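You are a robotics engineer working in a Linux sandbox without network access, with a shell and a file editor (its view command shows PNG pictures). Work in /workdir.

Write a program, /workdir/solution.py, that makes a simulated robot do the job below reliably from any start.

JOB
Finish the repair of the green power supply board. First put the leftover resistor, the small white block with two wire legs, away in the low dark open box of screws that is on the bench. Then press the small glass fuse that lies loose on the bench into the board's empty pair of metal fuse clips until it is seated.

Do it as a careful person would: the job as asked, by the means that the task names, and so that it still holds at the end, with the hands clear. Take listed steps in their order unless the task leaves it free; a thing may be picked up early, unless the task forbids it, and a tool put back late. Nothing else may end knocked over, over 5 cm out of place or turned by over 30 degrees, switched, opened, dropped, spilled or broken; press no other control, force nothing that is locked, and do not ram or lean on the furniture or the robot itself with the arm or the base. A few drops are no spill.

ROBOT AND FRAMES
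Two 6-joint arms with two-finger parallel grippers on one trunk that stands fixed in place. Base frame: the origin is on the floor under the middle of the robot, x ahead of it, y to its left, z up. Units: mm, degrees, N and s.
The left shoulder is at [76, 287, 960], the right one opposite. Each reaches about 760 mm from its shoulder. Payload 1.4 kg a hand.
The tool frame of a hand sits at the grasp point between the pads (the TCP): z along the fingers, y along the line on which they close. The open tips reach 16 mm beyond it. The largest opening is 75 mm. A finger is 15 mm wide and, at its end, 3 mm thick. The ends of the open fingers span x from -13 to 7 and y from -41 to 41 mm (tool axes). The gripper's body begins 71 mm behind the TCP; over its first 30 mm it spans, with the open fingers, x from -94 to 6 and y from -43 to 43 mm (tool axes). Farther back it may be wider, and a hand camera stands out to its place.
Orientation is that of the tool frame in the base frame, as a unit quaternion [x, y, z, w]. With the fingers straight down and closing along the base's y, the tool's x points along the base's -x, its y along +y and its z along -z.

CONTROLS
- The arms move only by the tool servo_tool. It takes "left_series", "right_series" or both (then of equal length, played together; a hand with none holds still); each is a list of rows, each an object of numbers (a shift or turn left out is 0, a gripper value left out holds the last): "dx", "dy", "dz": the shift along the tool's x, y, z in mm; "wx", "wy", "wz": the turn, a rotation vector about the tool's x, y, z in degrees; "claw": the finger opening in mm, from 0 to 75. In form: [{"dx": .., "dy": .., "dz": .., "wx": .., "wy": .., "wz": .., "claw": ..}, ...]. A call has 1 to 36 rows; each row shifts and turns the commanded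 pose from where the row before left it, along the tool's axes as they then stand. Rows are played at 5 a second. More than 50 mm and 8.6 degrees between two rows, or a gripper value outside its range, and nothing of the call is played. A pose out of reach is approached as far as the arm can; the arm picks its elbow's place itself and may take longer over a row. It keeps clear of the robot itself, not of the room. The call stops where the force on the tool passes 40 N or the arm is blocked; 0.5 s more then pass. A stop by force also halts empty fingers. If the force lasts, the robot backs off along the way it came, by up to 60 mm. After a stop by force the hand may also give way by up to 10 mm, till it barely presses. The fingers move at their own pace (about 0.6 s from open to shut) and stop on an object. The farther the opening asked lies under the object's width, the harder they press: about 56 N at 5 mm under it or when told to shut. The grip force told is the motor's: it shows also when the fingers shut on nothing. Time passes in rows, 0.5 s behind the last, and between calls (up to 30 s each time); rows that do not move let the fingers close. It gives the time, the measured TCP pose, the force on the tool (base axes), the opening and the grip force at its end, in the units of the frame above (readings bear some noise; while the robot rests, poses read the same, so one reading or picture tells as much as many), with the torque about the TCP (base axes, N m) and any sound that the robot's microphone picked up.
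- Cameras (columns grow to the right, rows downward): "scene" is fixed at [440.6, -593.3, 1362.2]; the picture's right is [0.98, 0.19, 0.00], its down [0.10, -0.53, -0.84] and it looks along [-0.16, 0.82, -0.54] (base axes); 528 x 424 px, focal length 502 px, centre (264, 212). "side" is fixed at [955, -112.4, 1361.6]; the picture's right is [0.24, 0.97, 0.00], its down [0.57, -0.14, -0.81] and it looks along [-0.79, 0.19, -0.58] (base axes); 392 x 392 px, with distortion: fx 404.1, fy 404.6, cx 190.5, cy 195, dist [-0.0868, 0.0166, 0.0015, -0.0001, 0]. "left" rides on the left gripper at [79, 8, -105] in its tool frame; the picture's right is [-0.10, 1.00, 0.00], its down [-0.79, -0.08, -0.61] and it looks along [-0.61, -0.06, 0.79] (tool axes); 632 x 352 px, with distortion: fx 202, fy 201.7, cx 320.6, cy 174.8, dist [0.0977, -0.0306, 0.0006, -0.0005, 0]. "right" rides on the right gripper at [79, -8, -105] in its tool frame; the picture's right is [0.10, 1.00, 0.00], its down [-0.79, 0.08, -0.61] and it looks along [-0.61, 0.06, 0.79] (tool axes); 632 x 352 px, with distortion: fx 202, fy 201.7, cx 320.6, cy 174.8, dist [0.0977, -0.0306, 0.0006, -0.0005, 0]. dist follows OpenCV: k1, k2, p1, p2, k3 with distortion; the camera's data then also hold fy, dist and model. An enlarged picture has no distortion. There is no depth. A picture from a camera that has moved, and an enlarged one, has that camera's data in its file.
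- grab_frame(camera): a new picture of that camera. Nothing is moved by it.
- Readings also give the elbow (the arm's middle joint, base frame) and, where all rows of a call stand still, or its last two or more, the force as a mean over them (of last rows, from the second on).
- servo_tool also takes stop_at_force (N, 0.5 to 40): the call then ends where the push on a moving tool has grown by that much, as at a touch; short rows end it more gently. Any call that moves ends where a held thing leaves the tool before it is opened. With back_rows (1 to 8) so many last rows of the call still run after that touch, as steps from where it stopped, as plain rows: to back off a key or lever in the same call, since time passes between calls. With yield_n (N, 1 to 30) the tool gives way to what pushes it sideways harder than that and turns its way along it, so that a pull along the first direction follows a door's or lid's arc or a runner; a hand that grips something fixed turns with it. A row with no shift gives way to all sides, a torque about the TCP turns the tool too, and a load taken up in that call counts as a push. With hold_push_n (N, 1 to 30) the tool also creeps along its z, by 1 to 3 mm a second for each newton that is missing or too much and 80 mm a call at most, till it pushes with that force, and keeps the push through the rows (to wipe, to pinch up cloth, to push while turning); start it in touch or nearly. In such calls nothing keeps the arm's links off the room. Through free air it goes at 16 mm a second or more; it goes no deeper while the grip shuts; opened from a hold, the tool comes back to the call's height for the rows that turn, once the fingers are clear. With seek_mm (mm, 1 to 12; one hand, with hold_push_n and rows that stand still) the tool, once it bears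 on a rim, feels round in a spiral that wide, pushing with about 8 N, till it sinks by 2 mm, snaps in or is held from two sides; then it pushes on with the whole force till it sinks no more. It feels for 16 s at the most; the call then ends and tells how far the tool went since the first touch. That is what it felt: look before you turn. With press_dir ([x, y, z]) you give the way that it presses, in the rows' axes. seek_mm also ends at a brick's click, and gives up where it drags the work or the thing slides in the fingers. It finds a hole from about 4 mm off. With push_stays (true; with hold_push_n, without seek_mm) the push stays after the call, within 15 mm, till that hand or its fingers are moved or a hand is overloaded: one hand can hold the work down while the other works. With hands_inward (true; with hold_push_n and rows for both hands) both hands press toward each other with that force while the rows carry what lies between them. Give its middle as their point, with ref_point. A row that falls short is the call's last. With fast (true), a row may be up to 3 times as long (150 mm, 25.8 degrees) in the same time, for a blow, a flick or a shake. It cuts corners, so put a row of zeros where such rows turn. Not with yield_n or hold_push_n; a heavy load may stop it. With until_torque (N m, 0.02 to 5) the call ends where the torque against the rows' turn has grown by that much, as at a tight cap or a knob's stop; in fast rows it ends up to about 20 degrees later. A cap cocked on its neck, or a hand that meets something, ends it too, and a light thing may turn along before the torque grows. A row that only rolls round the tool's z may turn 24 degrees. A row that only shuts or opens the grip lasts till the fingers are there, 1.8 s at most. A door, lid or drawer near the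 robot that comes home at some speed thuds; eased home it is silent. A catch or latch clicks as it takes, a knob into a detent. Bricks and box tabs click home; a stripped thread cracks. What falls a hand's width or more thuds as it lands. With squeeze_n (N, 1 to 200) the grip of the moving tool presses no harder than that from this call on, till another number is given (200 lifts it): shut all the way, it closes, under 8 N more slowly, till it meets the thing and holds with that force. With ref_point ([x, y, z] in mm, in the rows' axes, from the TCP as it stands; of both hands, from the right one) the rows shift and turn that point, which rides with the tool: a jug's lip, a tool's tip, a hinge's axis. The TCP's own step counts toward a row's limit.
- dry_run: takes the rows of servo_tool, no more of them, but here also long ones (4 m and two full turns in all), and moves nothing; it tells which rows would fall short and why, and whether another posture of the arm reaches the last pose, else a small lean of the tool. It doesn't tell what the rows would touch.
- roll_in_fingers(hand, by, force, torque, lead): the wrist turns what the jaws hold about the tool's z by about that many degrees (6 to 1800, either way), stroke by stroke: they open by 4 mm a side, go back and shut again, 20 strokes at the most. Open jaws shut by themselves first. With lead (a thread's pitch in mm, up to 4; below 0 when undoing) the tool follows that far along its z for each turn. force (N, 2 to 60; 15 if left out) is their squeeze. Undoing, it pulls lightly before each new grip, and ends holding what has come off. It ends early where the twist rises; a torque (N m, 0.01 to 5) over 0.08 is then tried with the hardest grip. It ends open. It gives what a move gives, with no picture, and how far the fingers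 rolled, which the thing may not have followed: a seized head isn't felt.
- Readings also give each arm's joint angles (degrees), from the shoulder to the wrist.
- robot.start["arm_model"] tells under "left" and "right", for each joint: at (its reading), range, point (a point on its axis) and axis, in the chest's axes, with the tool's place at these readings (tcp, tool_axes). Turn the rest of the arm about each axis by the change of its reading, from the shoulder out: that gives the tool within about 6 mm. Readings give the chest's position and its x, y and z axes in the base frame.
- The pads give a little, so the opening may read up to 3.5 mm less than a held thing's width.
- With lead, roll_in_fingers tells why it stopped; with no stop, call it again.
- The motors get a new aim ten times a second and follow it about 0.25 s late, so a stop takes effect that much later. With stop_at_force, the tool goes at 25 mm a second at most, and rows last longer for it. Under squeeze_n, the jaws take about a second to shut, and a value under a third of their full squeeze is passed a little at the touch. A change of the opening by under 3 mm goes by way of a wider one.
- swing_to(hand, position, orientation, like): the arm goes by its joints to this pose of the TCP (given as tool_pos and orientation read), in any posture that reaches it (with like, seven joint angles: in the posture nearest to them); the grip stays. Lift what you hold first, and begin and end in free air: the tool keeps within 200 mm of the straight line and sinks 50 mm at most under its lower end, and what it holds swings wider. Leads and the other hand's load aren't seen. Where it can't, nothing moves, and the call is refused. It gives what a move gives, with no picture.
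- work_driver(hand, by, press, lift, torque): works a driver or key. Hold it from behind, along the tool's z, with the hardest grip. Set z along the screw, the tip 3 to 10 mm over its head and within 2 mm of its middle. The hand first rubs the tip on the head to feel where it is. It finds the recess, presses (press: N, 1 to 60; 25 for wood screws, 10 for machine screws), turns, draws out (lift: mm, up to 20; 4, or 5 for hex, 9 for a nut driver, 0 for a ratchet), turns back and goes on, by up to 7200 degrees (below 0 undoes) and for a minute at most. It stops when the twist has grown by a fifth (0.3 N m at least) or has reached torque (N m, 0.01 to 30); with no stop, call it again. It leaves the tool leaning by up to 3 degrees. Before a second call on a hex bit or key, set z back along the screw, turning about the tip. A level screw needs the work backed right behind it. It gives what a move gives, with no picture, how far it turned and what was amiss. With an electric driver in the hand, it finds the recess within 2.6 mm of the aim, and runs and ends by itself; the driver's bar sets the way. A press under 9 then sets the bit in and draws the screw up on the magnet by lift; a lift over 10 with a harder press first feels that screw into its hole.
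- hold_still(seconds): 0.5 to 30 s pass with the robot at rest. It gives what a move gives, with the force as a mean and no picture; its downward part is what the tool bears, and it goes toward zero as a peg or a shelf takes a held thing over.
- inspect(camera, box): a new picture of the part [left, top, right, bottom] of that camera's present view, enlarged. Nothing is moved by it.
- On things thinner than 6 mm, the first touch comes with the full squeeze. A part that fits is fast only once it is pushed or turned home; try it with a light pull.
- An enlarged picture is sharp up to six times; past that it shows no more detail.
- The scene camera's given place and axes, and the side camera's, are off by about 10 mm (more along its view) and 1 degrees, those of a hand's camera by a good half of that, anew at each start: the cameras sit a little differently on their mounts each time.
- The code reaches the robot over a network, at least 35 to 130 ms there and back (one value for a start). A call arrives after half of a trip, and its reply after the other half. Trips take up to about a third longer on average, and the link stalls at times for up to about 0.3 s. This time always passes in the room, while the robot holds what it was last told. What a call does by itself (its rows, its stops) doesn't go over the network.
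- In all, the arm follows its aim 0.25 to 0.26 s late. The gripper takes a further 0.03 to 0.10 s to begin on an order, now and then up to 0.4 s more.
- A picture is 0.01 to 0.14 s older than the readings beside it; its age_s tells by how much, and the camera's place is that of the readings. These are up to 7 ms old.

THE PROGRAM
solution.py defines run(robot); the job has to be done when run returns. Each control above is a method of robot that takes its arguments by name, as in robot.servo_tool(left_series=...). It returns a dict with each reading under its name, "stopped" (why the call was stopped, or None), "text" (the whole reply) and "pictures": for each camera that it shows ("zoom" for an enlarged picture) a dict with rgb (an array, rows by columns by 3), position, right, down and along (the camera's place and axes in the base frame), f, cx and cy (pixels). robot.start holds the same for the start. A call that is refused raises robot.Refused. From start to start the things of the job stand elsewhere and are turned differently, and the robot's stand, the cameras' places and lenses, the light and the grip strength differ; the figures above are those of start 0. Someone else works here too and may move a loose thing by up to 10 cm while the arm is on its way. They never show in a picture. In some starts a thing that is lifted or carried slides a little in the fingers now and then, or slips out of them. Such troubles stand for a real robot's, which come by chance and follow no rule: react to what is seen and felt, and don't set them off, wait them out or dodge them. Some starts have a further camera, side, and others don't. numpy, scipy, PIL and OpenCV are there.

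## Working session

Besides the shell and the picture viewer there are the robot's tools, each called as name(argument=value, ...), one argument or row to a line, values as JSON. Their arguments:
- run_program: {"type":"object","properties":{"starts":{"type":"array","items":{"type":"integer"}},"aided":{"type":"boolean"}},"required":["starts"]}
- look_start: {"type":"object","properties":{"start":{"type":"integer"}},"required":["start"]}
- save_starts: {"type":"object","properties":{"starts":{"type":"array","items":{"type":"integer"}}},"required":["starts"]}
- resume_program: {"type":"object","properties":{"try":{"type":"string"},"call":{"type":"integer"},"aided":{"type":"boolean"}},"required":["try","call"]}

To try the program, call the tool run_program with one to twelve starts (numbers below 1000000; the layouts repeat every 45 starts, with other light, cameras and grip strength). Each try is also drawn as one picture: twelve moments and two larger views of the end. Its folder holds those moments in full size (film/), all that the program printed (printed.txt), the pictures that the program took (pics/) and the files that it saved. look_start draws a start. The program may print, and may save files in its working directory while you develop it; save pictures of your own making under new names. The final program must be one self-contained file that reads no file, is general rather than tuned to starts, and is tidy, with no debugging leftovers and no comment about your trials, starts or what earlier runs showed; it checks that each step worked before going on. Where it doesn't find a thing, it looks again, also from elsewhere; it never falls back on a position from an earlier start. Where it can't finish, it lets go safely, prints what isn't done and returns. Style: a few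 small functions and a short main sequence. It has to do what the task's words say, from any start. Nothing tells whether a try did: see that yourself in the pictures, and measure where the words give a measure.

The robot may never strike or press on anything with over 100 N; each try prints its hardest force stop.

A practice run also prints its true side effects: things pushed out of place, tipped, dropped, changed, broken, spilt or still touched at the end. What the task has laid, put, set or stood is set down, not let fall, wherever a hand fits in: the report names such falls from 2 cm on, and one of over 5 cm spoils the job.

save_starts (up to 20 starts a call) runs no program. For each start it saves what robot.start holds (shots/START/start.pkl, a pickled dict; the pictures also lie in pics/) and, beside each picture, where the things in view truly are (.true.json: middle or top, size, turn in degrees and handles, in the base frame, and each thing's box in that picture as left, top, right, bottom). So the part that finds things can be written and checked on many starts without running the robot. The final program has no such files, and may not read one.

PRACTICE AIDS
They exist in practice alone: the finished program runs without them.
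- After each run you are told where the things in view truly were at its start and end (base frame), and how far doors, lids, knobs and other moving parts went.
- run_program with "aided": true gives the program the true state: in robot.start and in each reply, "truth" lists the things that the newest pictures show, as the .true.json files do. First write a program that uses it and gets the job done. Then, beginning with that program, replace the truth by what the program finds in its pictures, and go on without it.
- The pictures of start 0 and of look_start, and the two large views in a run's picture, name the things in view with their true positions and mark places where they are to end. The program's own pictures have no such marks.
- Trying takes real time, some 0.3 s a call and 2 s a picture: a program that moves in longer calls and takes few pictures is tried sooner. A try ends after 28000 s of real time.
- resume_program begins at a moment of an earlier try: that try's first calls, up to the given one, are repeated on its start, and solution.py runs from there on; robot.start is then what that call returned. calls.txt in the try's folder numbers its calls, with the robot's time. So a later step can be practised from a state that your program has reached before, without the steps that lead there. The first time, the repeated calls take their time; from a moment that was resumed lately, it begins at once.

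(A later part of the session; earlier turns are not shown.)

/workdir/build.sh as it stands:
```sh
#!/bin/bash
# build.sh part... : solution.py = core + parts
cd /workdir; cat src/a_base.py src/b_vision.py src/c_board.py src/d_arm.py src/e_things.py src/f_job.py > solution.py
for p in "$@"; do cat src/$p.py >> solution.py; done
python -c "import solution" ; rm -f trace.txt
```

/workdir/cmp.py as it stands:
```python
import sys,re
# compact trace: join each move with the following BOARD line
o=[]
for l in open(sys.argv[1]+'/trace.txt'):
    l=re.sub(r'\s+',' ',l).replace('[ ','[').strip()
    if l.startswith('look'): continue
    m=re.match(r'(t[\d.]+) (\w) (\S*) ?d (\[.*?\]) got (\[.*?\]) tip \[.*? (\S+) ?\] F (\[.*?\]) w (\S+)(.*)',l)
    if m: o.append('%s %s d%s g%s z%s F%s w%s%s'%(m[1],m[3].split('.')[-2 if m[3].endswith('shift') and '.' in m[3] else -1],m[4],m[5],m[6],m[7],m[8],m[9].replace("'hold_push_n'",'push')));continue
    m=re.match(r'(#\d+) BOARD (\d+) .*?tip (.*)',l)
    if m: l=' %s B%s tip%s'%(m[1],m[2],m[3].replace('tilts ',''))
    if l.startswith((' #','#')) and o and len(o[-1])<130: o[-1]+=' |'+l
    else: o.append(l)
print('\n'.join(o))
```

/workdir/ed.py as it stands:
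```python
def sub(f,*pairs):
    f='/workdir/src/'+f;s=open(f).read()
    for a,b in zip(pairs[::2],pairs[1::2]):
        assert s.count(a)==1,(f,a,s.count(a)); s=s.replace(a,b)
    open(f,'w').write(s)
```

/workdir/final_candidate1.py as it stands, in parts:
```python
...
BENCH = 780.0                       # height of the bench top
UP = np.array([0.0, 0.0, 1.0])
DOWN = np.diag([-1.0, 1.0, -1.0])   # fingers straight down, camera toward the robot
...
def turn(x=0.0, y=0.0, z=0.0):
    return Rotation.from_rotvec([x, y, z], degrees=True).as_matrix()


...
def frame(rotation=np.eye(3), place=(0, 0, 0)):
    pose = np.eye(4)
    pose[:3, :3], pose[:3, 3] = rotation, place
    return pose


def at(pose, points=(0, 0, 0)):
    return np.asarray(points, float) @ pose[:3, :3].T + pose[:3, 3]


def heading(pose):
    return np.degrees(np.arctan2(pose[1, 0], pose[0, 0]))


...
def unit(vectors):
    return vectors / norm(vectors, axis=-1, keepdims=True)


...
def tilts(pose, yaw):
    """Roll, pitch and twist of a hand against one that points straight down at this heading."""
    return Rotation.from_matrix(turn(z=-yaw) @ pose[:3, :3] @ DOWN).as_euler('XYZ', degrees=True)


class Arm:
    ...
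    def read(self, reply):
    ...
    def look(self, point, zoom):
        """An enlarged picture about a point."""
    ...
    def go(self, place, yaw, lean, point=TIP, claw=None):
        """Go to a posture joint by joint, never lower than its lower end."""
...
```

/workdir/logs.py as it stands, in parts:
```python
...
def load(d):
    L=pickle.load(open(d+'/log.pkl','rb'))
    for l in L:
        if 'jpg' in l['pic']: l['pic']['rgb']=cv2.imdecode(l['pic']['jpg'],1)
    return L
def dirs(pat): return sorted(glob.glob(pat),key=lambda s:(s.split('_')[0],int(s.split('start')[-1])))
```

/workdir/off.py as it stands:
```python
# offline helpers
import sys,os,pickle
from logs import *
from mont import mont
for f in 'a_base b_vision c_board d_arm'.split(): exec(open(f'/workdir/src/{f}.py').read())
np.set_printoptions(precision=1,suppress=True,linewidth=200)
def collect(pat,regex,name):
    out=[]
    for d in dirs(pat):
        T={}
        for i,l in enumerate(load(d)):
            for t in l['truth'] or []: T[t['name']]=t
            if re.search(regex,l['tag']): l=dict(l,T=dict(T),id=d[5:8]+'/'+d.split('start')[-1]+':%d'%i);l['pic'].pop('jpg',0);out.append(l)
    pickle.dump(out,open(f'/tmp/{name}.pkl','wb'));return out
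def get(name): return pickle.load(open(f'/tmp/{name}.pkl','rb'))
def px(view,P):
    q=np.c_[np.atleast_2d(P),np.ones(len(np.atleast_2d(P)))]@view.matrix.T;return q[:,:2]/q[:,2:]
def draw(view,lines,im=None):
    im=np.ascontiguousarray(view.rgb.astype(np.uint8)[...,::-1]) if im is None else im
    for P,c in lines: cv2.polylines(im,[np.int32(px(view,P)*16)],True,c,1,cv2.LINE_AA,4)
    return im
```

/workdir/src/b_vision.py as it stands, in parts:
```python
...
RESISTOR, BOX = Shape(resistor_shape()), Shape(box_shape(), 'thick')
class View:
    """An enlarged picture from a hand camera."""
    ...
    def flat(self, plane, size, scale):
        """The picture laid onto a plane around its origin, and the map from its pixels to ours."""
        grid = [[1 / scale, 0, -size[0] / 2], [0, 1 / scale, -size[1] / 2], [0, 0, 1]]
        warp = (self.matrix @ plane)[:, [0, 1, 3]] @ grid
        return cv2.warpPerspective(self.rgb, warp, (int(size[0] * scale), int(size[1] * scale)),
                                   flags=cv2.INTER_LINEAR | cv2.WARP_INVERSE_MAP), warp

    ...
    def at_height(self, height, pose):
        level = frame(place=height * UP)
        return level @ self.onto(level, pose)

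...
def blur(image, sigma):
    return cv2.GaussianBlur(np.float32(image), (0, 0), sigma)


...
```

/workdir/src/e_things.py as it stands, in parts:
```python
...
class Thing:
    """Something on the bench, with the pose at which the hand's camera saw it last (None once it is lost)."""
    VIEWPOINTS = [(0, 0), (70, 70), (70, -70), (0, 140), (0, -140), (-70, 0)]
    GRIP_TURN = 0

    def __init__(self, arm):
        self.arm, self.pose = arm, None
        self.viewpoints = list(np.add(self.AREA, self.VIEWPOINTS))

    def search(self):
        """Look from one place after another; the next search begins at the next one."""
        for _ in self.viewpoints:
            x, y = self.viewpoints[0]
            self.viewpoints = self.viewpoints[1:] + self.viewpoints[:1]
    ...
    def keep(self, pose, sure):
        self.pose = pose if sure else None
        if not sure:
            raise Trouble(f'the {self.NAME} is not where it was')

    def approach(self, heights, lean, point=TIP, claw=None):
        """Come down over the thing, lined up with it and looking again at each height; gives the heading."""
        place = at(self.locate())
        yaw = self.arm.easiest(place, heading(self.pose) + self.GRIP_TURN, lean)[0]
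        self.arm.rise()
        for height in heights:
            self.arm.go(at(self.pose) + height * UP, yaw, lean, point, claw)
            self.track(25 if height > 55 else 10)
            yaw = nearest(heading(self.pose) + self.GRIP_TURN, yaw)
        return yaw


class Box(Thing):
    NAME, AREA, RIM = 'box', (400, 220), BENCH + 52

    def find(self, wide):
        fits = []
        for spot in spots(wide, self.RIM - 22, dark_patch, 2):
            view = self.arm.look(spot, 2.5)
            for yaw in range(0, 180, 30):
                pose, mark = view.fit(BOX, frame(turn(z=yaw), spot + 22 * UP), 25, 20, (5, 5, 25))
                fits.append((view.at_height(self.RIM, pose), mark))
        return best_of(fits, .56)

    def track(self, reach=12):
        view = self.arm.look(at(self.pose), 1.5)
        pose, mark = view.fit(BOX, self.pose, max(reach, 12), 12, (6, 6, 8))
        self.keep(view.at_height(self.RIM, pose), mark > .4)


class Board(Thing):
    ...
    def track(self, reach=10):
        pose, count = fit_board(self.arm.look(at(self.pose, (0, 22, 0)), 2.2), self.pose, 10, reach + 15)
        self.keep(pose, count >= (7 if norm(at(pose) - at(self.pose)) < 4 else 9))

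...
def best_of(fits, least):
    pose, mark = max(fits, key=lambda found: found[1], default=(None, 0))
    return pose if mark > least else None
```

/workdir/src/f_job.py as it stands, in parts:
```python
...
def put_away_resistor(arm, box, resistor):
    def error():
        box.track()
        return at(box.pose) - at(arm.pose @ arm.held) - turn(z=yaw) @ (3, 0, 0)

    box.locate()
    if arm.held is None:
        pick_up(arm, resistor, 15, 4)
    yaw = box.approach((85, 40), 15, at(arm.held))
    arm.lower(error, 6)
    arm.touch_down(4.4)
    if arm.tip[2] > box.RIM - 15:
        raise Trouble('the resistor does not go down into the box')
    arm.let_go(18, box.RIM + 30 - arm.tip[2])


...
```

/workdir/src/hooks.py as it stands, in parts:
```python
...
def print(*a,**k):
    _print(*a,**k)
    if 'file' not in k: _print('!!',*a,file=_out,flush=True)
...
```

```bash
cd /workdir; python - <<'E'
import ed
ed.sub('e_things.py',
"    GRIP_TURN = 0\n\n    def __init__","    GRIP_TURN, SLANT = 0, 0\n\n    def __init__",
"self.arm.go(at(self.pose) + height * UP, yaw, lean, point, claw)","self.arm.go(at(self.pose) + turn(z=yaw) @ (-self.SLANT * height, 0, height), yaw, lean, point, claw)",
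'''    NAME, AREA, RIM = 'box', (400, 220), BENCH + 52
''','''    NAME, AREA, RIM = 'box', (430, 220), BENCH + 52
    VIEWPOINTS = [(0, 0), (90, 70), (90, -70), (-80, 0), (0, 140), (0, -140)]
    SLANT = .45    # from straight above, a leaning hand's camera loses sight of the near rim

    def fit(self, view, guess, across, turns):
        """The box's pose, laid level, and a mark that falls with any colour inside the rim."""
        pose, mark = view.fit(BOX, guess, across, 20, turns)
        red, green, _ = cv2.split(np.log(blur(view.flat(pose, (90, 48), 1)[0], 2) + 8))
        return frame(turn(z=heading(pose)), (*at(pose)[:2], self.RIM)), mark - 1.5 * np.std(red - green)
''',
'''            for yaw in range(0, 180, 30):
                pose, mark = view.fit(BOX, frame(turn(z=yaw), spot + 22 * UP), 25, 20, (5, 5, 25))
                fits.append((view.at_height(self.RIM, pose), mark))
        return best_of(fits, .56)
''','''            fits += [self.fit(view, frame(turn(z=yaw), spot + 22 * UP), 25, (5, 5, 25)) for yaw in range(0, 180, 30)]
        return best_of(fits, .47)
''',
'''    def track(self, reach=12):
        view = self.arm.look(at(self.pose), 1.5)
        pose, mark = view.fit(BOX, self.pose, max(reach, 12), 12, (6, 6, 8))
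        self.keep(view.at_height(self.RIM, pose), mark > .4)
''','''    def track(self, reach=22):
        pose, mark = self.fit(self.arm.look(at(self.pose), 1.5), self.pose, max(reach, 22), (6, 6, 8))
        self.keep(pose, mark > .35)
''')
E
./build.sh hooks x11; cat > bx4.py <<'E'
exec(open('off.py').read())
import re
for d in dirs(sys.argv[1]):
    tr=open(d+'/trace.txt').read()
    L=pickle.load(open(d+'/log.pkl','rb'));T={};o=[]
    for i,l in enumerate(L):
        for t in l['truth'] or []: T[t['name']]=t
        B=[f for f in l['fits'] if f[0]=='BOX'];tb=[t for n,t in T.items() if 'screws' in n]
        if not B or not tb: continue
        f=max(B,key=lambda f:f[4])
        if len(B)>1 and f[4]<.45: continue
        l['pic']['rgb']=cv2.imdecode(l['pic']['jpg'],1);v=View(l['pic'],l['camera'])
        r,g,b=cv2.split(np.log(blur(v.flat(f[3],(90,48),1)[0],2)+8))
        c=np.array(tb[0]['centre']);u=unit(c[:2]-[76,287]);yaw=heading(l['pose']@frame(DOWN))
        o.append('%s%.2f%+.0f'%('%dF'%i if len(B)>1 else '',f[4]-1.5*np.std(r-g),(at(f[3])-c)[:2]@u)+('L%.0f'%-tilts(l['pose'],yaw)[1] if len(o)<3 else ''))
    print(d[5:],'r%.0f'%norm(c[:2]-[76,287]),' '.join(o),[x[3:] for x in tr.split('\n') if x.startswith('!! Try')])
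E
```

```text
(no output)
```

run_program(
  starts=[41,86,131,87,91,116,76,156,97,60],
  aided=true,
)

```text
start 41: the program ran to its end; ended at 87 s after 113 calls; force stops 0; side effects: none; picture: runs/061_start41/film.png
truly, at the start (base frame, mm): power resistor middle [455.0, 107.0, 784.0], turned 72.0 degrees; box of wood screws middle [605.0, 192.0, 806.0], turned -159.0 degrees; power supply board middle [536.0, -91.0, 813.0], turned 118.0 degrees; fan rotor middle [531.0, -94.0, 797.0], turned to -0.0 degrees (shut 0.0, open 360.0); board wire middle [536.0, 15.0, 792.0]; board wire middle [545.0, 15.0, 792.0]
truly, at the end (base frame, mm): power resistor middle [613.0, 194.0, 787.0], turned -159.0 degrees; box of wood screws middle [605.0, 192.0, 806.0], turned -159.0 degrees; power supply board middle [536.0, -91.0, 813.0], turned 118.0 degrees
truly, parts that move: fan rotor turns from 0 (shut) to 360 (open) degrees: -0 at the start, -0 to -0 on the way, -0 at the end; left bench drawer slides from 0 (shut) to 300 (open) mm: 0 at the start, 0 to 0 on the way, 0 at the end; air heat knob turns from 0 (shut) to 270 (open) degrees: 0 at the start, 0 to 0 on the way, 0 at the end; air switch turns from -12 (shut) to 12 (open) degrees: -12 at the start, -12 to -12 on the way, -12 at the end; air flow knob turns from 0 (shut) to 270 (open) degrees: 135 at the start, 135 to 135 on the way, 135 at the end; iron switch turns from -12 (shut) to 12 (open) degrees: -12 at the start, -12 to -12 on the way, -12 at the end; iron heat knob turns from 0 (shut) to 270 (open) degrees: 0 at the start, 0 to 0 on the way, 0 at the end
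Giving up, as dev: resistor only.
Not done: seat the fuse

start 86: the program ran to its end; ended at 88 s after 112 calls; force stops 0; side effects: none; picture: runs/061_start86/film.png
truly, at the start (base frame, mm): power resistor middle [455.0, 107.0, 784.0], turned 72.0 degrees; box of wood screws middle [605.0, 192.0, 806.0], turned -159.0 degrees; power supply board middle [536.0, -91.0, 813.0], turned 118.0 degrees; glass fuse middle [490.0, -230.0, 783.0], turned -90.0 degrees; fan rotor middle [531.0, -94.0, 797.0], turned to -0.0 degrees (shut 0.0, open 360.0); board wire middle [536.0, 15.0, 792.0]; board wire middle [545.0, 15.0, 792.0]
truly, at the end (base frame, mm): power resistor middle [611.0, 195.0, 787.0], turned -158.0 degrees; box of wood screws middle [605.0, 192.0, 806.0], turned -159.0 degrees; power supply board middle [536.0, -91.0, 813.0], turned 118.0 degrees; glass fuse middle [490.0, -230.0, 783.0], turned -90.0 degrees
truly, parts that move: fan rotor turns from 0 (shut) to 360 (open) degrees: -0 at the start, -0 to -0 on the way, -0 at the end; left bench drawer slides from 0 (shut) to 300 (open) mm: 0 at the start, 0 to 0 on the way, 0 at the end; air heat knob turns from 0 (shut) to 270 (open) degrees: 0 at the start, 0 to 0 on the way, 0 at the end; air flow knob turns from 0 (shut) to 270 (open) degrees: 135 at the start, 135 to 135 on the way, 135 at the end; iron heat knob turns from 0 (shut) to 270 (open) degrees: 0 at the start, 0 to 0 on the way, 0 at the end; air switch turns from -12 (shut) to 12 (open) degrees: -12 at the start, -12 to -12 on the way, -12 at the end
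Giving up, as dev: resistor only.
Not done: seat the fuse

start 131: the program ran to its end; ended at 81 s after 103 calls; force stops 0; side effects: none; picture: runs/061_start131/film.png
truly, at the start (base frame, mm): power resistor middle [455.0, 107.0, 784.0], turned 72.0 degrees; box of wood screws middle [605.0, 192.0, 806.0], turned -159.0 degrees; power supply board middle [536.0, -91.0, 813.0], turned 118.0 degrees; glass fuse middle [490.0, -230.0, 783.0], turned -90.0 degrees; fan rotor middle [531.0, -94.0, 797.0], turned to -0.0 degrees (shut 0.0, open 360.0); board wire middle [536.0, 15.0, 792.0]; board wire middle [545.0, 15.0, 792.0]
truly, at the end (base frame, mm): power resistor middle [591.0, 200.0, 787.0], turned -158.0 degrees; box of wood screws middle [604.0, 194.0, 806.0], turned -160.0 degrees; power supply board middle [536.0, -91.0, 813.0], turned 118.0 degrees; glass fuse middle [490.0, -230.0, 783.0], turned -90.0 degrees
truly, parts that move: fan rotor turns from 0 (shut) to 360 (open) degrees: -0 at the start, -0 to -0 on the way, -0 at the end; left bench drawer slides from 0 (shut) to 300 (open) mm: 0 at the start, 0 to 0 on the way, 0 at the end; air heat knob turns from 0 (shut) to 270 (open) degrees: 0 at the start, 0 to 0 on the way, 0 at the end; iron heat knob turns from 0 (shut) to 270 (open) degrees: 0 at the start, 0 to 0 on the way, 0 at the end; air switch turns from -12 (shut) to 12 (open) degrees: -12 at the start, -12 to -12 on the way, -12 at the end; air flow knob turns from 0 (shut) to 270 (open) degrees: 135 at the start, 135 to 135 on the way, 135 at the end
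Giving up, as dev: resistor only.
Not done: seat the fuse

start 87: the program ran to its end; ended at 74 s after 92 calls; force stops 0; side effects: none; picture: runs/061_start87/film.png
truly, at the start (base frame, mm): power resistor middle [421.0, 242.0, 784.0], turned -88.0 degrees; box of wood screws middle [604.0, 207.0, 806.0], turned 18.0 degrees; power supply board middle [469.0, -16.0, 813.0], turned 121.0 degrees; board wire middle [462.0, 91.0, 792.0]; board wire middle [471.0, 91.0, 792.0]; fan rotor middle [464.0, -19.0, 797.0], turned to -0.0 degrees (shut 0.0, open 360.0); glass fuse middle [490.0, -180.0, 783.0], turned -90.0 degrees
truly, at the end (base frame, mm): power resistor middle [615.0, 210.0, 787.0], turned 19.0 degrees; box of wood screws middle [604.0, 207.0, 806.0], turned 18.0 degrees; power supply board middle [469.0, -16.0, 813.0], turned 121.0 degrees; glass fuse middle [490.0, -180.0, 783.0], turned -90.0 degrees; board wire middle [462.0, 91.0, 792.0]; board wire middle [471.0, 91.0, 792.0]
truly, parts that move: fan rotor turns from 0 (shut) to 360 (open) degrees: -0 at the start, -0 to -0 on the way, -0 at the end; left bench drawer slides from 0 (shut) to 300 (open) mm: 0 at the start, 0 to 0 on the way, 0 at the end; air heat knob turns from 0 (shut) to 270 (open) degrees: 0 at the start, 0 to 0 on the way, 0 at the end; air flow knob turns from 0 (shut) to 270 (open) degrees: 135 at the start, 135 to 135 on the way, 135 at the end; air switch turns from -12 (shut) to 12 (open) degrees: -12 at the start, -12 to -12 on the way, -12 at the end; iron switch turns from -12 (shut) to 12 (open) degrees: -12 at the start, -12 to -12 on the way, -12 at the end
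Giving up, as dev: resistor only.
Not done: seat the fuse

start 91: the program ran to its end; ended at 78 s after 104 calls; force stops 0; side effects: none; picture: runs/061_start91/film.png
truly, at the start (base frame, mm): power resistor middle [424.0, 61.0, 784.0], turned 142.0 degrees; box of wood screws middle [579.0, 188.0, 806.0], turned -82.0 degrees; power supply board middle [587.0, -22.0, 813.0], turned 55.0 degrees; fan rotor middle [582.0, -18.0, 797.0], turned to -0.0 degrees (shut 0.0, open 360.0)
truly, at the end (base frame, mm): power resistor middle [583.0, 184.0, 787.0], turned 100.0 degrees; box of wood screws middle [579.0, 188.0, 806.0], turned -82.0 degrees; power supply board middle [587.0, -22.0, 813.0], turned 55.0 degrees
truly, parts that move: fan rotor turns from 0 (shut) to 360 (open) degrees: -0 at the start, -0 to -0 on the way, -0 at the end; left bench drawer slides from 0 (shut) to 300 (open) mm: 0 at the start, 0 to 0 on the way, 0 at the end; air heat knob turns from 0 (shut) to 270 (open) degrees: 0 at the start, 0 to 0 on the way, 0 at the end; air flow knob turns from 0 (shut) to 270 (open) degrees: 135 at the start, 135 to 135 on the way, 135 at the end; iron heat knob turns from 0 (shut) to 270 (open) degrees: 0 at the start, 0 to 0 on the way, 0 at the end; air switch turns from -12 (shut) to 12 (open) degrees: -12 at the start, -12 to -12 on the way, -12 at the end; iron switch turns from -12 (shut) to 12 (open) degrees: -12 at the start, -12 to -12 on the way, -12 at the end
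Giving up, as dev: resistor only.
Not done: seat the fuse

start 116: the program ran to its end; ended at 77 s after 98 calls; force stops 0; side effects: none; picture: runs/061_start116/film.png
truly, at the start (base frame, mm): power resistor middle [413.0, 180.0, 784.0], turned -169.0 degrees; box of wood screws middle [593.0, 167.0, 806.0], turned -26.0 degrees; power supply board middle [442.0, -64.0, 813.0], turned 19.0 degrees; fan rotor middle [440.0, -58.0, 797.0], turned to -0.0 degrees (shut 0.0, open 360.0); glass fuse middle [440.0, -180.0, 783.0], turned -90.0 degrees; board wire middle [546.0, -88.0, 792.0]; board wire middle [547.0, -78.0, 792.0]
truly, at the end (base frame, mm): power resistor middle [594.0, 165.0, 787.0], turned 155.0 degrees; box of wood screws middle [593.0, 167.0, 806.0], turned -26.0 degrees; power supply board middle [442.0, -64.0, 813.0], turned 19.0 degrees; glass fuse middle [440.0, -180.0, 783.0], turned -90.0 degrees; right bench drawer middle [531.0, -375.0, 666.0], slid to 0.0 (shut 0.0, open 300.0); fan rotor middle [440.0, -58.0, 797.0], turned to -0.0 degrees (shut 0.0, open 360.0); left bench drawer middle [531.0, 335.0, 666.0], slid to 0.0 (shut 0.0, open 300.0)
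truly, parts that move: fan rotor turns from 0 (shut) to 360 (open) degrees: -0 at the start, -0 to -0 on the way, -0 at the end; right bench drawer slides from 0 (shut) to 300 (open) mm: 0 at the start, 0 to 0 on the way, 0 at the end; left bench drawer slides from 0 (shut) to 300 (open) mm: 0 at the start, 0 to 0 on the way, 0 at the end; air heat knob turns from 0 (shut) to 270 (open) degrees: 0 at the start, 0 to 0 on the way, 0 at the end; air flow knob turns from 0 (shut) to 270 (open) degrees: 135 at the start, 135 to 135 on the way, 135 at the end; air switch turns from -12 (shut) to 12 (open) degrees: -12 at the start, -12 to -12 on the way, -12 at the end; iron switch turns from -12 (shut) to 12 (open) degrees: -12 at the start, -12 to -12 on the way, -12 at the end
Giving up, as dev: resistor only.
Not done: seat the fuse

start 76: the program ran to its end; ended at 90 s after 107 calls; force stops 0; side effects: none; picture: runs/061_start76/film.png
truly, at the start (base frame, mm): power resistor middle [376.0, -40.0, 784.0], turned 87.0 degrees; box of wood screws middle [576.0, 75.0, 806.0], turned 39.0 degrees; power supply board middle [488.0, -107.0, 814.0], turned -73.0 degrees; glass fuse middle [440.0, -230.0, 783.0], turned -90.0 degrees; fan rotor middle [494.0, -106.0, 797.0], turned to -0.0 degrees (shut 0.0, open 360.0); board wire middle [519.0, -173.0, 792.0]
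truly, at the end (base frame, mm): power resistor middle [585.0, 77.0, 787.0], turned -135.0 degrees; box of wood screws middle [575.0, 76.0, 806.0], turned 39.0 degrees; power supply board middle [488.0, -107.0, 814.0], turned -73.0 degrees; glass fuse middle [440.0, -230.0, 783.0], turned -90.0 degrees; board wire middle [519.0, -173.0, 792.0]; fan rotor middle [494.0, -106.0, 797.0], turned to -0.0 degrees (shut 0.0, open 360.0); right bench drawer middle [531.0, -425.0, 666.0], slid to 0.0 (shut 0.0, open 300.0)
truly, parts that move: fan rotor turns from 0 (shut) to 360 (open) degrees: -0 at the start, -0 to -0 on the way, -0 at the end; right bench drawer slides from 0 (shut) to 300 (open) mm: 0 at the start, 0 to 0 on the way, 0 at the end; left bench drawer slides from 0 (shut) to 300 (open) mm: 0 at the start, 0 to 0 on the way, 0 at the end; range dial turns from 0 (shut) to 324 (open) degrees: 252 at the start, 252 to 252 on the way, 252 at the end; air heat knob turns from 0 (shut) to 270 (open) degrees: 0 at the start, 0 to 0 on the way, 0 at the end; air flow knob turns from 0 (shut) to 270 (open) degrees: 135 at the start, 135 to 135 on the way, 135 at the end; air switch turns from -12 (shut) to 12 (open) degrees: -12 at the start, -12 to -12 on the way, -12 at the end; iron switch turns from -12 (shut) to 12 (open) degrees: -12 at the start, -12 to -12 on the way, -12 at the end
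Giving up, as dev: resistor only.
Not done: seat the fuse

start 156: the program ran to its end; ended at 135 s after 187 calls; force stops 0; side effects: none; picture: runs/061_start156/film.png
truly, at the start (base frame, mm): power resistor middle [329.0, 281.0, 784.0], turned 78.0 degrees; box of wood screws middle [542.0, 257.0, 806.0], turned -34.0 degrees; power supply board middle [451.0, -18.0, 813.0], turned 70.0 degrees; fan rotor middle [445.0, -16.0, 797.0], turned to 0.0 degrees (shut 0.0, open 360.0); board wire middle [530.0, 54.0, 792.0]; board wire middle [536.0, 47.0, 792.0]; left bench drawer middle [481.0, 335.0, 666.0], slid to 0.0 (shut 0.0, open 300.0)
truly, at the end (base frame, mm): power resistor middle [549.0, 254.0, 787.0], turned -33.0 degrees; box of wood screws middle [542.0, 257.0, 806.0], turned -34.0 degrees; power supply board middle [451.0, -18.0, 813.0], turned 70.0 degrees; right bench drawer middle [481.0, -375.0, 666.0], slid to 0.0 (shut 0.0, open 300.0); left bench drawer middle [481.0, 335.0, 666.0], slid to 0.0 (shut 0.0, open 300.0)
truly, parts that move: fan rotor turns from 0 (shut) to 360 (open) degrees: 0 at the start, 0 to 0 on the way, 0 at the end; left bench drawer slides from 0 (shut) to 300 (open) mm: 0 at the start, 0 to 0 on the way, 0 at the end; right bench drawer slides from 0 (shut) to 300 (open) mm: 0 at the start, 0 to 0 on the way, 0 at the end; range dial turns from 0 (shut) to 324 (open) degrees: 252 at the start, 252 to 252 on the way, 252 at the end; air heat knob turns from 0 (shut) to 270 (open) degrees: 0 at the start, 0 to 0 on the way, 0 at the end; air flow knob turns from 0 (shut) to 270 (open) degrees: 135 at the start, 135 to 135 on the way, 135 at the end; iron switch turns from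 -12 (shut) to 12 (open) degrees: -12 at the start, -12 to -12 on the way, -12 at the end
Giving up, as dev: resistor only.
Not done: seat the fuse

start 97: the program ran to its end; ended at 88 s after 113 calls; force stops 0; side effects: none; picture: runs/061_start97/film.png
truly, at the start (base frame, mm): power resistor middle [325.0, 159.0, 784.0], turned -170.0 degrees; box of wood screws middle [365.0, 267.0, 806.0], turned 169.0 degrees; power supply board middle [475.0, -9.0, 813.0], turned 112.0 degrees; glass fuse middle [390.0, -180.0, 783.0], turned -90.0 degrees; board wire middle [485.0, 97.0, 792.0]; board wire middle [494.0, 96.0, 792.0]; fan rotor middle [469.0, -11.0, 797.0], turned to -0.0 degrees (shut 0.0, open 360.0); left bench drawer middle [481.0, 335.0, 666.0], slid to 0.0 (shut 0.0, open 300.0)
truly, at the end (base frame, mm): power resistor middle [371.0, 266.0, 787.0], turned 170.0 degrees; box of wood screws middle [365.0, 267.0, 806.0], turned 169.0 degrees; power supply board middle [475.0, -9.0, 813.0], turned 112.0 degrees; glass fuse middle [390.0, -180.0, 783.0], turned -90.0 degrees; right bench drawer middle [481.0, -375.0, 666.0], slid to 0.0 (shut 0.0, open 300.0); left bench drawer middle [481.0, 335.0, 666.0], slid to 0.0 (shut 0.0, open 300.0); board wire middle [485.0, 97.0, 792.0]; board wire middle [494.0, 96.0, 792.0]
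truly, parts that move: fan rotor turns from 0 (shut) to 360 (open) degrees: -0 at the start, -0 to -0 on the way, -0 at the end; left bench drawer slides from 0 (shut) to 300 (open) mm: 0 at the start, 0 to 0 on the way, 0 at the end; right bench drawer slides from 0 (shut) to 300 (open) mm: 0 at the start, 0 to 0 on the way, 0 at the end; range dial turns from 0 (shut) to 324 (open) degrees: 252 at the start, 252 to 252 on the way, 252 at the end; air heat knob turns from 0 (shut) to 270 (open) degrees: 0 at the start, 0 to 0 on the way, 0 at the end; air flow knob turns from 0 (shut) to 270 (open) degrees: 135 at the start, 135 to 135 on the way, 135 at the end; iron heat knob turns from 0 (shut) to 270 (open) degrees: 0 at the start, 0 to 0 on the way, 0 at the end; iron switch turns from -12 (shut) to 12 (open) degrees: -12 at the start, -12 to -12 on the way, -12 at the end
Giving up, as dev: resistor only.
Not done: seat the fuse

start 60: the program ran to its end; ended at 84 s after 109 calls; force stops 0; side effects: none; picture: runs/061_start60/film.png
truly, at the start (base frame, mm): power resistor middle [475.0, 218.0, 784.0], turned 107.0 degrees; box of wood screws middle [585.0, 343.0, 806.0], turned 110.0 degrees; power supply board middle [477.0, 25.0, 813.0], turned -10.0 degrees; glass fuse middle [490.0, -130.0, 783.0], turned -90.0 degrees; fan rotor middle [478.0, 31.0, 797.0], turned to -0.0 degrees (shut 0.0, open 360.0); board wire middle [556.0, -48.0, 792.0]; board wire middle [561.0, -40.0, 792.0]
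truly, at the end (base frame, mm): power resistor middle [594.0, 336.0, 787.0], turned 110.0 degrees; box of wood screws middle [585.0, 343.0, 806.0], turned 110.0 degrees; power supply board middle [477.0, 25.0, 813.0], turned -10.0 degrees; glass fuse middle [490.0, -130.0, 783.0], turned -90.0 degrees
truly, parts that move: fan rotor turns from 0 (shut) to 360 (open) degrees: -0 at the start, -0 to -0 on the way, -0 at the end; left bench drawer slides from 0 (shut) to 300 (open) mm: 0 at the start, 0 to 0 on the way, 0 at the end; air heat knob turns from 0 (shut) to 270 (open) degrees: 0 at the start, 0 to 0 on the way, 0 at the end; air flow knob turns from 0 (shut) to 270 (open) degrees: 135 at the start, 135 to 135 on the way, 135 at the end; range dial turns from 0 (shut) to 324 (open) degrees: 252 at the start, 252 to 252 on the way, 252 at the end; air switch turns from -12 (shut) to 12 (open) degrees: -12 at the start, -12 to -12 on the way, -12 at the end
Giving up, as dev: resistor only.
Not done: seat the fuse
```

```bash
cd /workdir; python bx4.py 'runs/061_*'; python cmp.py runs/061_start131 | grep -v '^#' | tail -32 | cut -c1-200;  python cmp.py runs/061_start76 | grep -v '^#' | tail -22 | cut -c1-200
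```

```text
061_start41 r537 3F0.40-21L3 6F0.51+17L14 0.51+20L24 0.49+13 0.50-8 0.50+8 0.54+9 0.51+10 0.51+10 0.49+11 0.47+6 0.50+10 []
061_start60 r512 3F0.50+14L3 0.53+10L17 0.48+7L17 0.50+7 0.51+6 0.48+7 0.47+6 0.49+7 0.48+6 0.48+6 0.47+6 []
061_start76 r543 3F0.37-23L3 6F0.51-6L15 0.58+2L22 0.50+4 0.50+4 0.48+4 0.49+6 0.44+3 0.51+3 0.51+7 0.52+3 0.46+2 []
061_start86 r537 3F0.38-13L3 6F0.55+26L16 0.54+18L26 0.48-6 0.50-6 0.52+8 0.53+10 0.51+11 0.49+11 0.48+12 0.47+8 0.45+10 []
061_start87 r534 3F0.63-7L3 0.66+9L18 0.56+5L20 0.56+5 0.55+0 0.50+5 0.49+2 0.53+9 []
061_start91 r513 3F0.52-4L4 0.60-11L18 0.60-1L17 0.57-2 0.51-13 0.51+2 0.48-9 0.46+4 0.47+2 0.46+2 0.46-1 0.43-5 []
061_start97 r290 11F0.65+5L-0 0.56+7L15 0.55+7L16 0.55+6 0.59+6 0.57+4 0.56+3 0.58+5 0.56+5 0.57+5 0.55+5 0.54+6 0.51+3 []
061_start116 r531 3F0.57-9L3 0.56+3L16 0.53+2L18 0.52+3 0.52+3 0.52+6 0.51+2 0.49+7 0.47-0 0.48+7 []
061_start131 r537 3F0.39-20L3 6F0.53+18L15 0.51+15L24 0.50+17 0.50+16 0.49+25 0.37+44 []
061_start156 r467 3F0.65+15L3 0.57+14L16 0.46+9L15 0.49+8 0.51+8 0.53+7 0.54+6 0.52+6 0.51+6 0.50+7 []
t39.9 lower d[-0.7 0.4 -3. ] g[0. 0.4 -3.4] z794.5 F[3.5 -1.4 -0.3] w20.8 |#34 RESISTOR 0.18 [454.6 98.8 775.6] yaw 68.4 moved [-4.7 -4.7 -13.4] tool [2.3 -2. 36.8]
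t40.8 lower d[-0. -0. -3.] g[1.5 -0.2 -2.4] z792. F[-0.2 -1.5 2.3] w20.8 |#35 RESISTOR 0.17 [456. 100.9 786.7] yaw 68.7 moved [-3.2 -2.6 -2.3] tool [1.3 -2. 23.4]
t41.7 lower d[-0.4 0.2 -3. ] g[-0.2 0.7 -3.3] z789. F[-0.3 0.1 1.5] w20.8 |#36 RESISTOR 0.17 [462.2 99.7 784.4] yaw 70.4 moved [2.9 -3.8 -4.5] tool [1.7 5.3 22.3]
t42.6 lower d[0.1 -0.1 -3. ] g[0.2 0.5 -3.7] z785.4 F[0. -0.7 2.3] w20.8 |#37 RESISTOR 0.21 [464.3 106.2 787.6] yaw 66.2 moved [5.1 2.7 -1.4] tool [6.5 5.7 14.2]
t45.3 touch_down d[0. 0. 0.] g[1.2 -0.1 -1.9] z783.8 F[0.5 -0.8 5.3] w20.8 {push: 3}
t46.1 touch_down d[0. 0. 7.5] g[-0.2 0.4 0.5] z784.3 F[-1.5 -0.6 3.1] w20.8 |#38 RESISTOR 0.19 [463.8 104.9 785.9] yaw 69.8 moved [4.6 1.5 -3.1] tool [5.3 5.4 15. ]
t48.4 grip d[0. 0. 0.] g[2.9 0.2 -0.3] z784.1 F[0.1 -0.7 2.6] w9.3 {'squeeze_n': 4}
t49.7 grip d[0. 0. 0.] g[0. 0.1 0.1] z784.2 F[1.7 -1.4 2.9] w8.7 {'squeeze_n': 20}
t50.5 lift d[4.1 -1.9 14. ] g[-1.2 0.4 6.9] z791.1 F[-4.3 0.7 -0.4] w8.7
t51.4 lift d[0. 0. 17.8] g[-3.4 1.6 8.6] z799.7 F[2.5 -0.5 -2.7] w8.7
t52.2 lift d[0. 0. 9.2] g[1.4 -0.4 10.1] z809.8 F[-3.6 1.6 -1.4] w8.7
t53.1 lift d[4.1 -1.9 14. ] g[4.4 -1.7 15.6] z825.4 F[-6.4 2.1 -2. ] w8.7
t54.0 lift d[0. 0. 29.6] g[-1. 0. 26.9] z852.3 F[0.1 0.8 -2.4] w8.7
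t55.1 go d[-0.3 0.1 47.7] g[1.4 0.4 49.4] z901.7 F[5.3 -3.2 0.4] w8.7
t59.2 go d[119.8 75.6 10.4] g[120.4 72.3 22.2] z923.8 F[-11.5 3.2 -3.3] w8.7 |#39 BOX 0.57 [620.4 192.1 841.7] yaw 21.9 moved [-2.6 -0.4 9.7] tool [5.5 8.9 107.1]
t60.4 go d[16.4 5.9 -57.7] g[14.9 6. -54.2] z870.5 F[-13.8 3.4 -2. ] w8.7 |#40 BOX 0.57 [621.8 190. 839.1] yaw 21.0 moved [1.4 -2.1 7.1] tool [-1.2 -1.4 54.1]
t61.6 lower d[8.7 2.1 -9.5] g[11.3 -1.7 -6.6] z864.4 F[-11.9 2.2 -0.7] w8.7 |#42 BOX 0.56 [629.3 186.2 850.8] yaw 22.5 moved [8.8 -3.8 18.8] tool [-2.9 -2.3 35.7]
t62.6 lower d[6.6 0.6 -7.9] g[-14.9 6.6 -45.2] z819.4 F[-30.8 6.9 -8.2] w8.7 |#43 BOX 0.45 [647.8 182.1 838.9] yaw 19.5 moved [18.5 -4.1 6.9] tool [-43.6 -27.7 10.6]
t68.2 touch_down d[0. 0. 0.] g[-5.9 -0.7 -28.8] z789.4 F[4. -1.9 5.4] w8.7 {push: 3}
t69.0 touch_down d[0. 0. 7.5] g[0.3 0.4 0.5] z789.9 F[-11.1 2.1 0. ] w8.7
t70.5 grip d[0. 0. 0.] g[3.5 -1.8 -1.2] z788.7 F[-9. 1.6 0.5] w17.7
t71.3 lift d[0. 0. 14.] g[-0.2 0.4 13.4] z802.1 F[-4.3 -0.4 0. ] w17.7
t72.5 lift d[0. 0. 58.7] g[-12.8 1. 17. ] z819.2 F[-20.1 4.3 -3.2] w17.4 left hand out of reach, approached as far as the arm can: row 3 (row 3: the arm can't take that pose from this posture; short b
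t73.2 lift d[0. 0. 41.5] g[-5.3 1.3 -7.6] z811.7 F[0.8 -0.5 -4.5] w17.7 left hand out of reach, approached as far as the arm can: row 1 (row 1: the arm can't take that pose from this posture; short by
t74.0 lift d[0. 0. 49.1] g[11.4 -1.7 41.1] z852.6 F[0.3 -0.2 -2.9] w17.7 left hand out of reach, approached as far as the arm can: row 1 (row 1: the arm can't take that pose from this posture; short b
t74.7 lift d[0. 0. 8.2] g[-1. 0.5 9.4] z862. F[-0.4 0.3 -1.8] w17.7
t75.8 go d[-1.5 -0. 38. ] g[1.8 1.4 35. ] z896.9 F[4. -0.4 0.4] w17.7
t79.2 go d[-330.9 208.4 101.7] g[-329.7 207. 104.9] z1003.3 F[4.2 1.2 2.5] w17.7
!! Giving up, as dev: resistor only.
t80.0 go d[-1.2 1.4 -3.2] g[-3.2 0.5 -3. ] z1000.3 F[4.2 0.1 2.9] w17.7
t80.8 go d[-0.9 0.4 0.5] g[-0.9 0.1 0. ] z999.5 F[1.2 -0.5 1.1] w75.0
!! Not done: seat the fuse
t58.8 lift d[0. 0. 31.7] g[-0.4 1.1 30.1] z853.4 F[-2.3 0.5 -2.8] w8.8
t59.9 go d[-0.2 0. 46.6] g[-0.1 -0.6 45.5] z898.9 F[-0.3 0.5 -2.6] w8.8
t63.9 go d[154.3 91.5 13.4] g[152.5 89.3 29. ] z927.9 F[-10. 5.7 -3.2] w8.8 |#35 BOX 0.63 [579.8 78.7 829.8] yaw 38.6 moved [9.1 2.1 -2.2] tool [-3.9 14.1 126.3]
t65.2 go d[27.1 15.9 -60.7] g[26.9 16.1 -58.2] z869.8 F[2.9 -1.5 1.8] w8.8 |#36 BOX 0.55 [580.3 75.8 828.4] yaw 38.2 moved [0.4 -2.9 -3.6] tool [4. 3.6 61.5]
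t66.4 lower d[7.4 4. -9. ] g[6.8 4.8 -10.9] z858.4 F[-12.1 5.6 -2.4] w8.8 |#38 BOX 0.53 [581.5 77.4 828.1] yaw 39.8 moved [1. 1.3 -3.9] tool [5.4 3.5 49.1]
t67.5 lower d[3.9 2.3 -6.2] g[3. 3.4 -4.7] z853.5 F[-10.8 6.2 -0.5] w8.8 |#39 BOX 0.54 [584.5 79.7 822.9] yaw 37.4 moved [3. 2.4 -9.1] tool [6.1 3.1 48.4]
t68.7 lower d[3.6 1.9 -4.8] g[4.6 1.4 -2.1] z850.5 F[-9.9 4.5 -0.7] w8.8 |#40 BOX 0.50 [578.7 74.5 831. ] yaw 39.0 moved [-5.8 -5.2 -1. ] tool [13.4 4. 34. ]
t69.7 lower d[-2.9 -1.8 -4.3] g[-3. 0.8 -12.5] z837.9 F[2.5 -1.9 0.7] w8.8 |#41 BOX 0.59 [579.2 73.8 831.5] yaw 38.1 moved [0.5 -0.7 -0.5] tool [6.4 -1. 22.9]
t70.7 lower d[-0.8 -2.4 -3. ] g[-1.2 -0.5 -3.3] z834.2 F[-4.9 3. -0.7] w8.8 |#42 BOX 0.56 [586. 79.9 822.4] yaw 38.9 moved [6.9 6. -9.6] tool [-1.3 0.4 31.7]
t71.7 lower d[3.8 1.9 -3. ] g[4. -0. 4.2] z837.9 F[-7.2 3.5 -0.1] w8.8 |#43 BOX 0.59 [578.4 73.3 831.6] yaw 38.8 moved [-7.7 -6.6 -0.4] tool [8.7 2.9 21.5]
t72.7 lower d[-3.4 -1.7 -3. ] g[-5.8 0.9 -15. ] z822.7 F[-1.9 1.4 -0.2] w8.8 |#44 BOX 0.54 [576.9 70.8 833. ] yaw 37.9 moved [-1.5 -2.5 1. ] tool [1.5 -4.6 7.2]
t77.9 touch_down d[0. 0. 0.] g[4.4 -1.8 -38.4] z783.9 F[2.4 -0.4 5. ] w8.8 {push: 3}
t78.7 touch_down d[0. 0. 7.5] g[0. -0.2 0.4] z784.3 F[-4. 2. 1.3] w8.8
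t80.7 grip d[0. 0. 0.] g[3.1 -2.7 2.1] z786.4 F[0.7 -0.3 0.5] w17.8
t81.5 lift d[1.7 -0.8 14. ] g[-0.2 0.6 9.1] z795.5 F[-8.7 4.5 -1. ] w17.8
t82.7 lift d[0. 0. 68.6] g[-0.3 -0.2 71.9] z867.4 F[-2.2 0.9 1.5] w17.8
t83.8 go d[-2.5 -1.3 32.2] g[-4.1 -0.1 18.1] z885.6 F[9.1 -4.5 2.2] w17.8
t87.8 go d[-318.5 330.3 113.3] g[-319.8 329.4 112.8] z999.4 F[5.1 -0.2 4. ] w17.8
!! Giving up, as dev: resistor only.
t88.7 go d[1.3 0.9 0.5] g[-3.3 -1.2 -0.1] z999.4 F[-2.7 -2.3 -2.5] w17.8
t89.5 go d[-0.2 1.5 -0.4] g[-0.6 0.8 -0.3] z1000.1 F[2.4 -1.5 1.5] w75.1
!! Not done: seat the fuse
```

```bash
cd /workdir; python - <<'E'
import ed
ed.sub('e_things.py',
"            self.arm.go(at(self.pose) + turn(z=yaw) @ (-self.SLANT * height, 0, height), yaw, lean, point, claw)",
"            hover = turn(z=yaw) @ (self.SLANT * (heights[-1] - height), 0, height)\n            self.arm.go(at(self.pose) + hover, yaw, lean, point, claw)",
"SLANT = .45    # from straight above, a leaning hand's camera loses sight of the near rim",
"SLANT = .8    # from high above, a leaning hand's camera loses sight of the near rim",
"def fit(self, view, guess, across, turns):","def fit(self, view, guess, *spreads):",
"view.fit(BOX, guess, across, 20, turns)","view.fit(BOX, guess, *spreads)",
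"            fits += [self.fit(view, frame(turn(z=yaw), spot + 22 * UP), 25, (5, 5, 25)) for yaw in range(0, 180, 30)]",
"            for yaw in range(0, 180, 30):\n                fits.append(self.fit(view, frame(turn(z=yaw), spot + 22 * UP), 25, 20, (5, 5, 25)))",
"max(reach, 22), (6, 6, 8))","max(reach, 22), 12, (6, 6, 8))")
ed.sub('f_job.py',"box.approach((85, 40), 15","box.approach((85, 60, 35), 15")
E
./build.sh hooks x11
```

```text
(no output)
```

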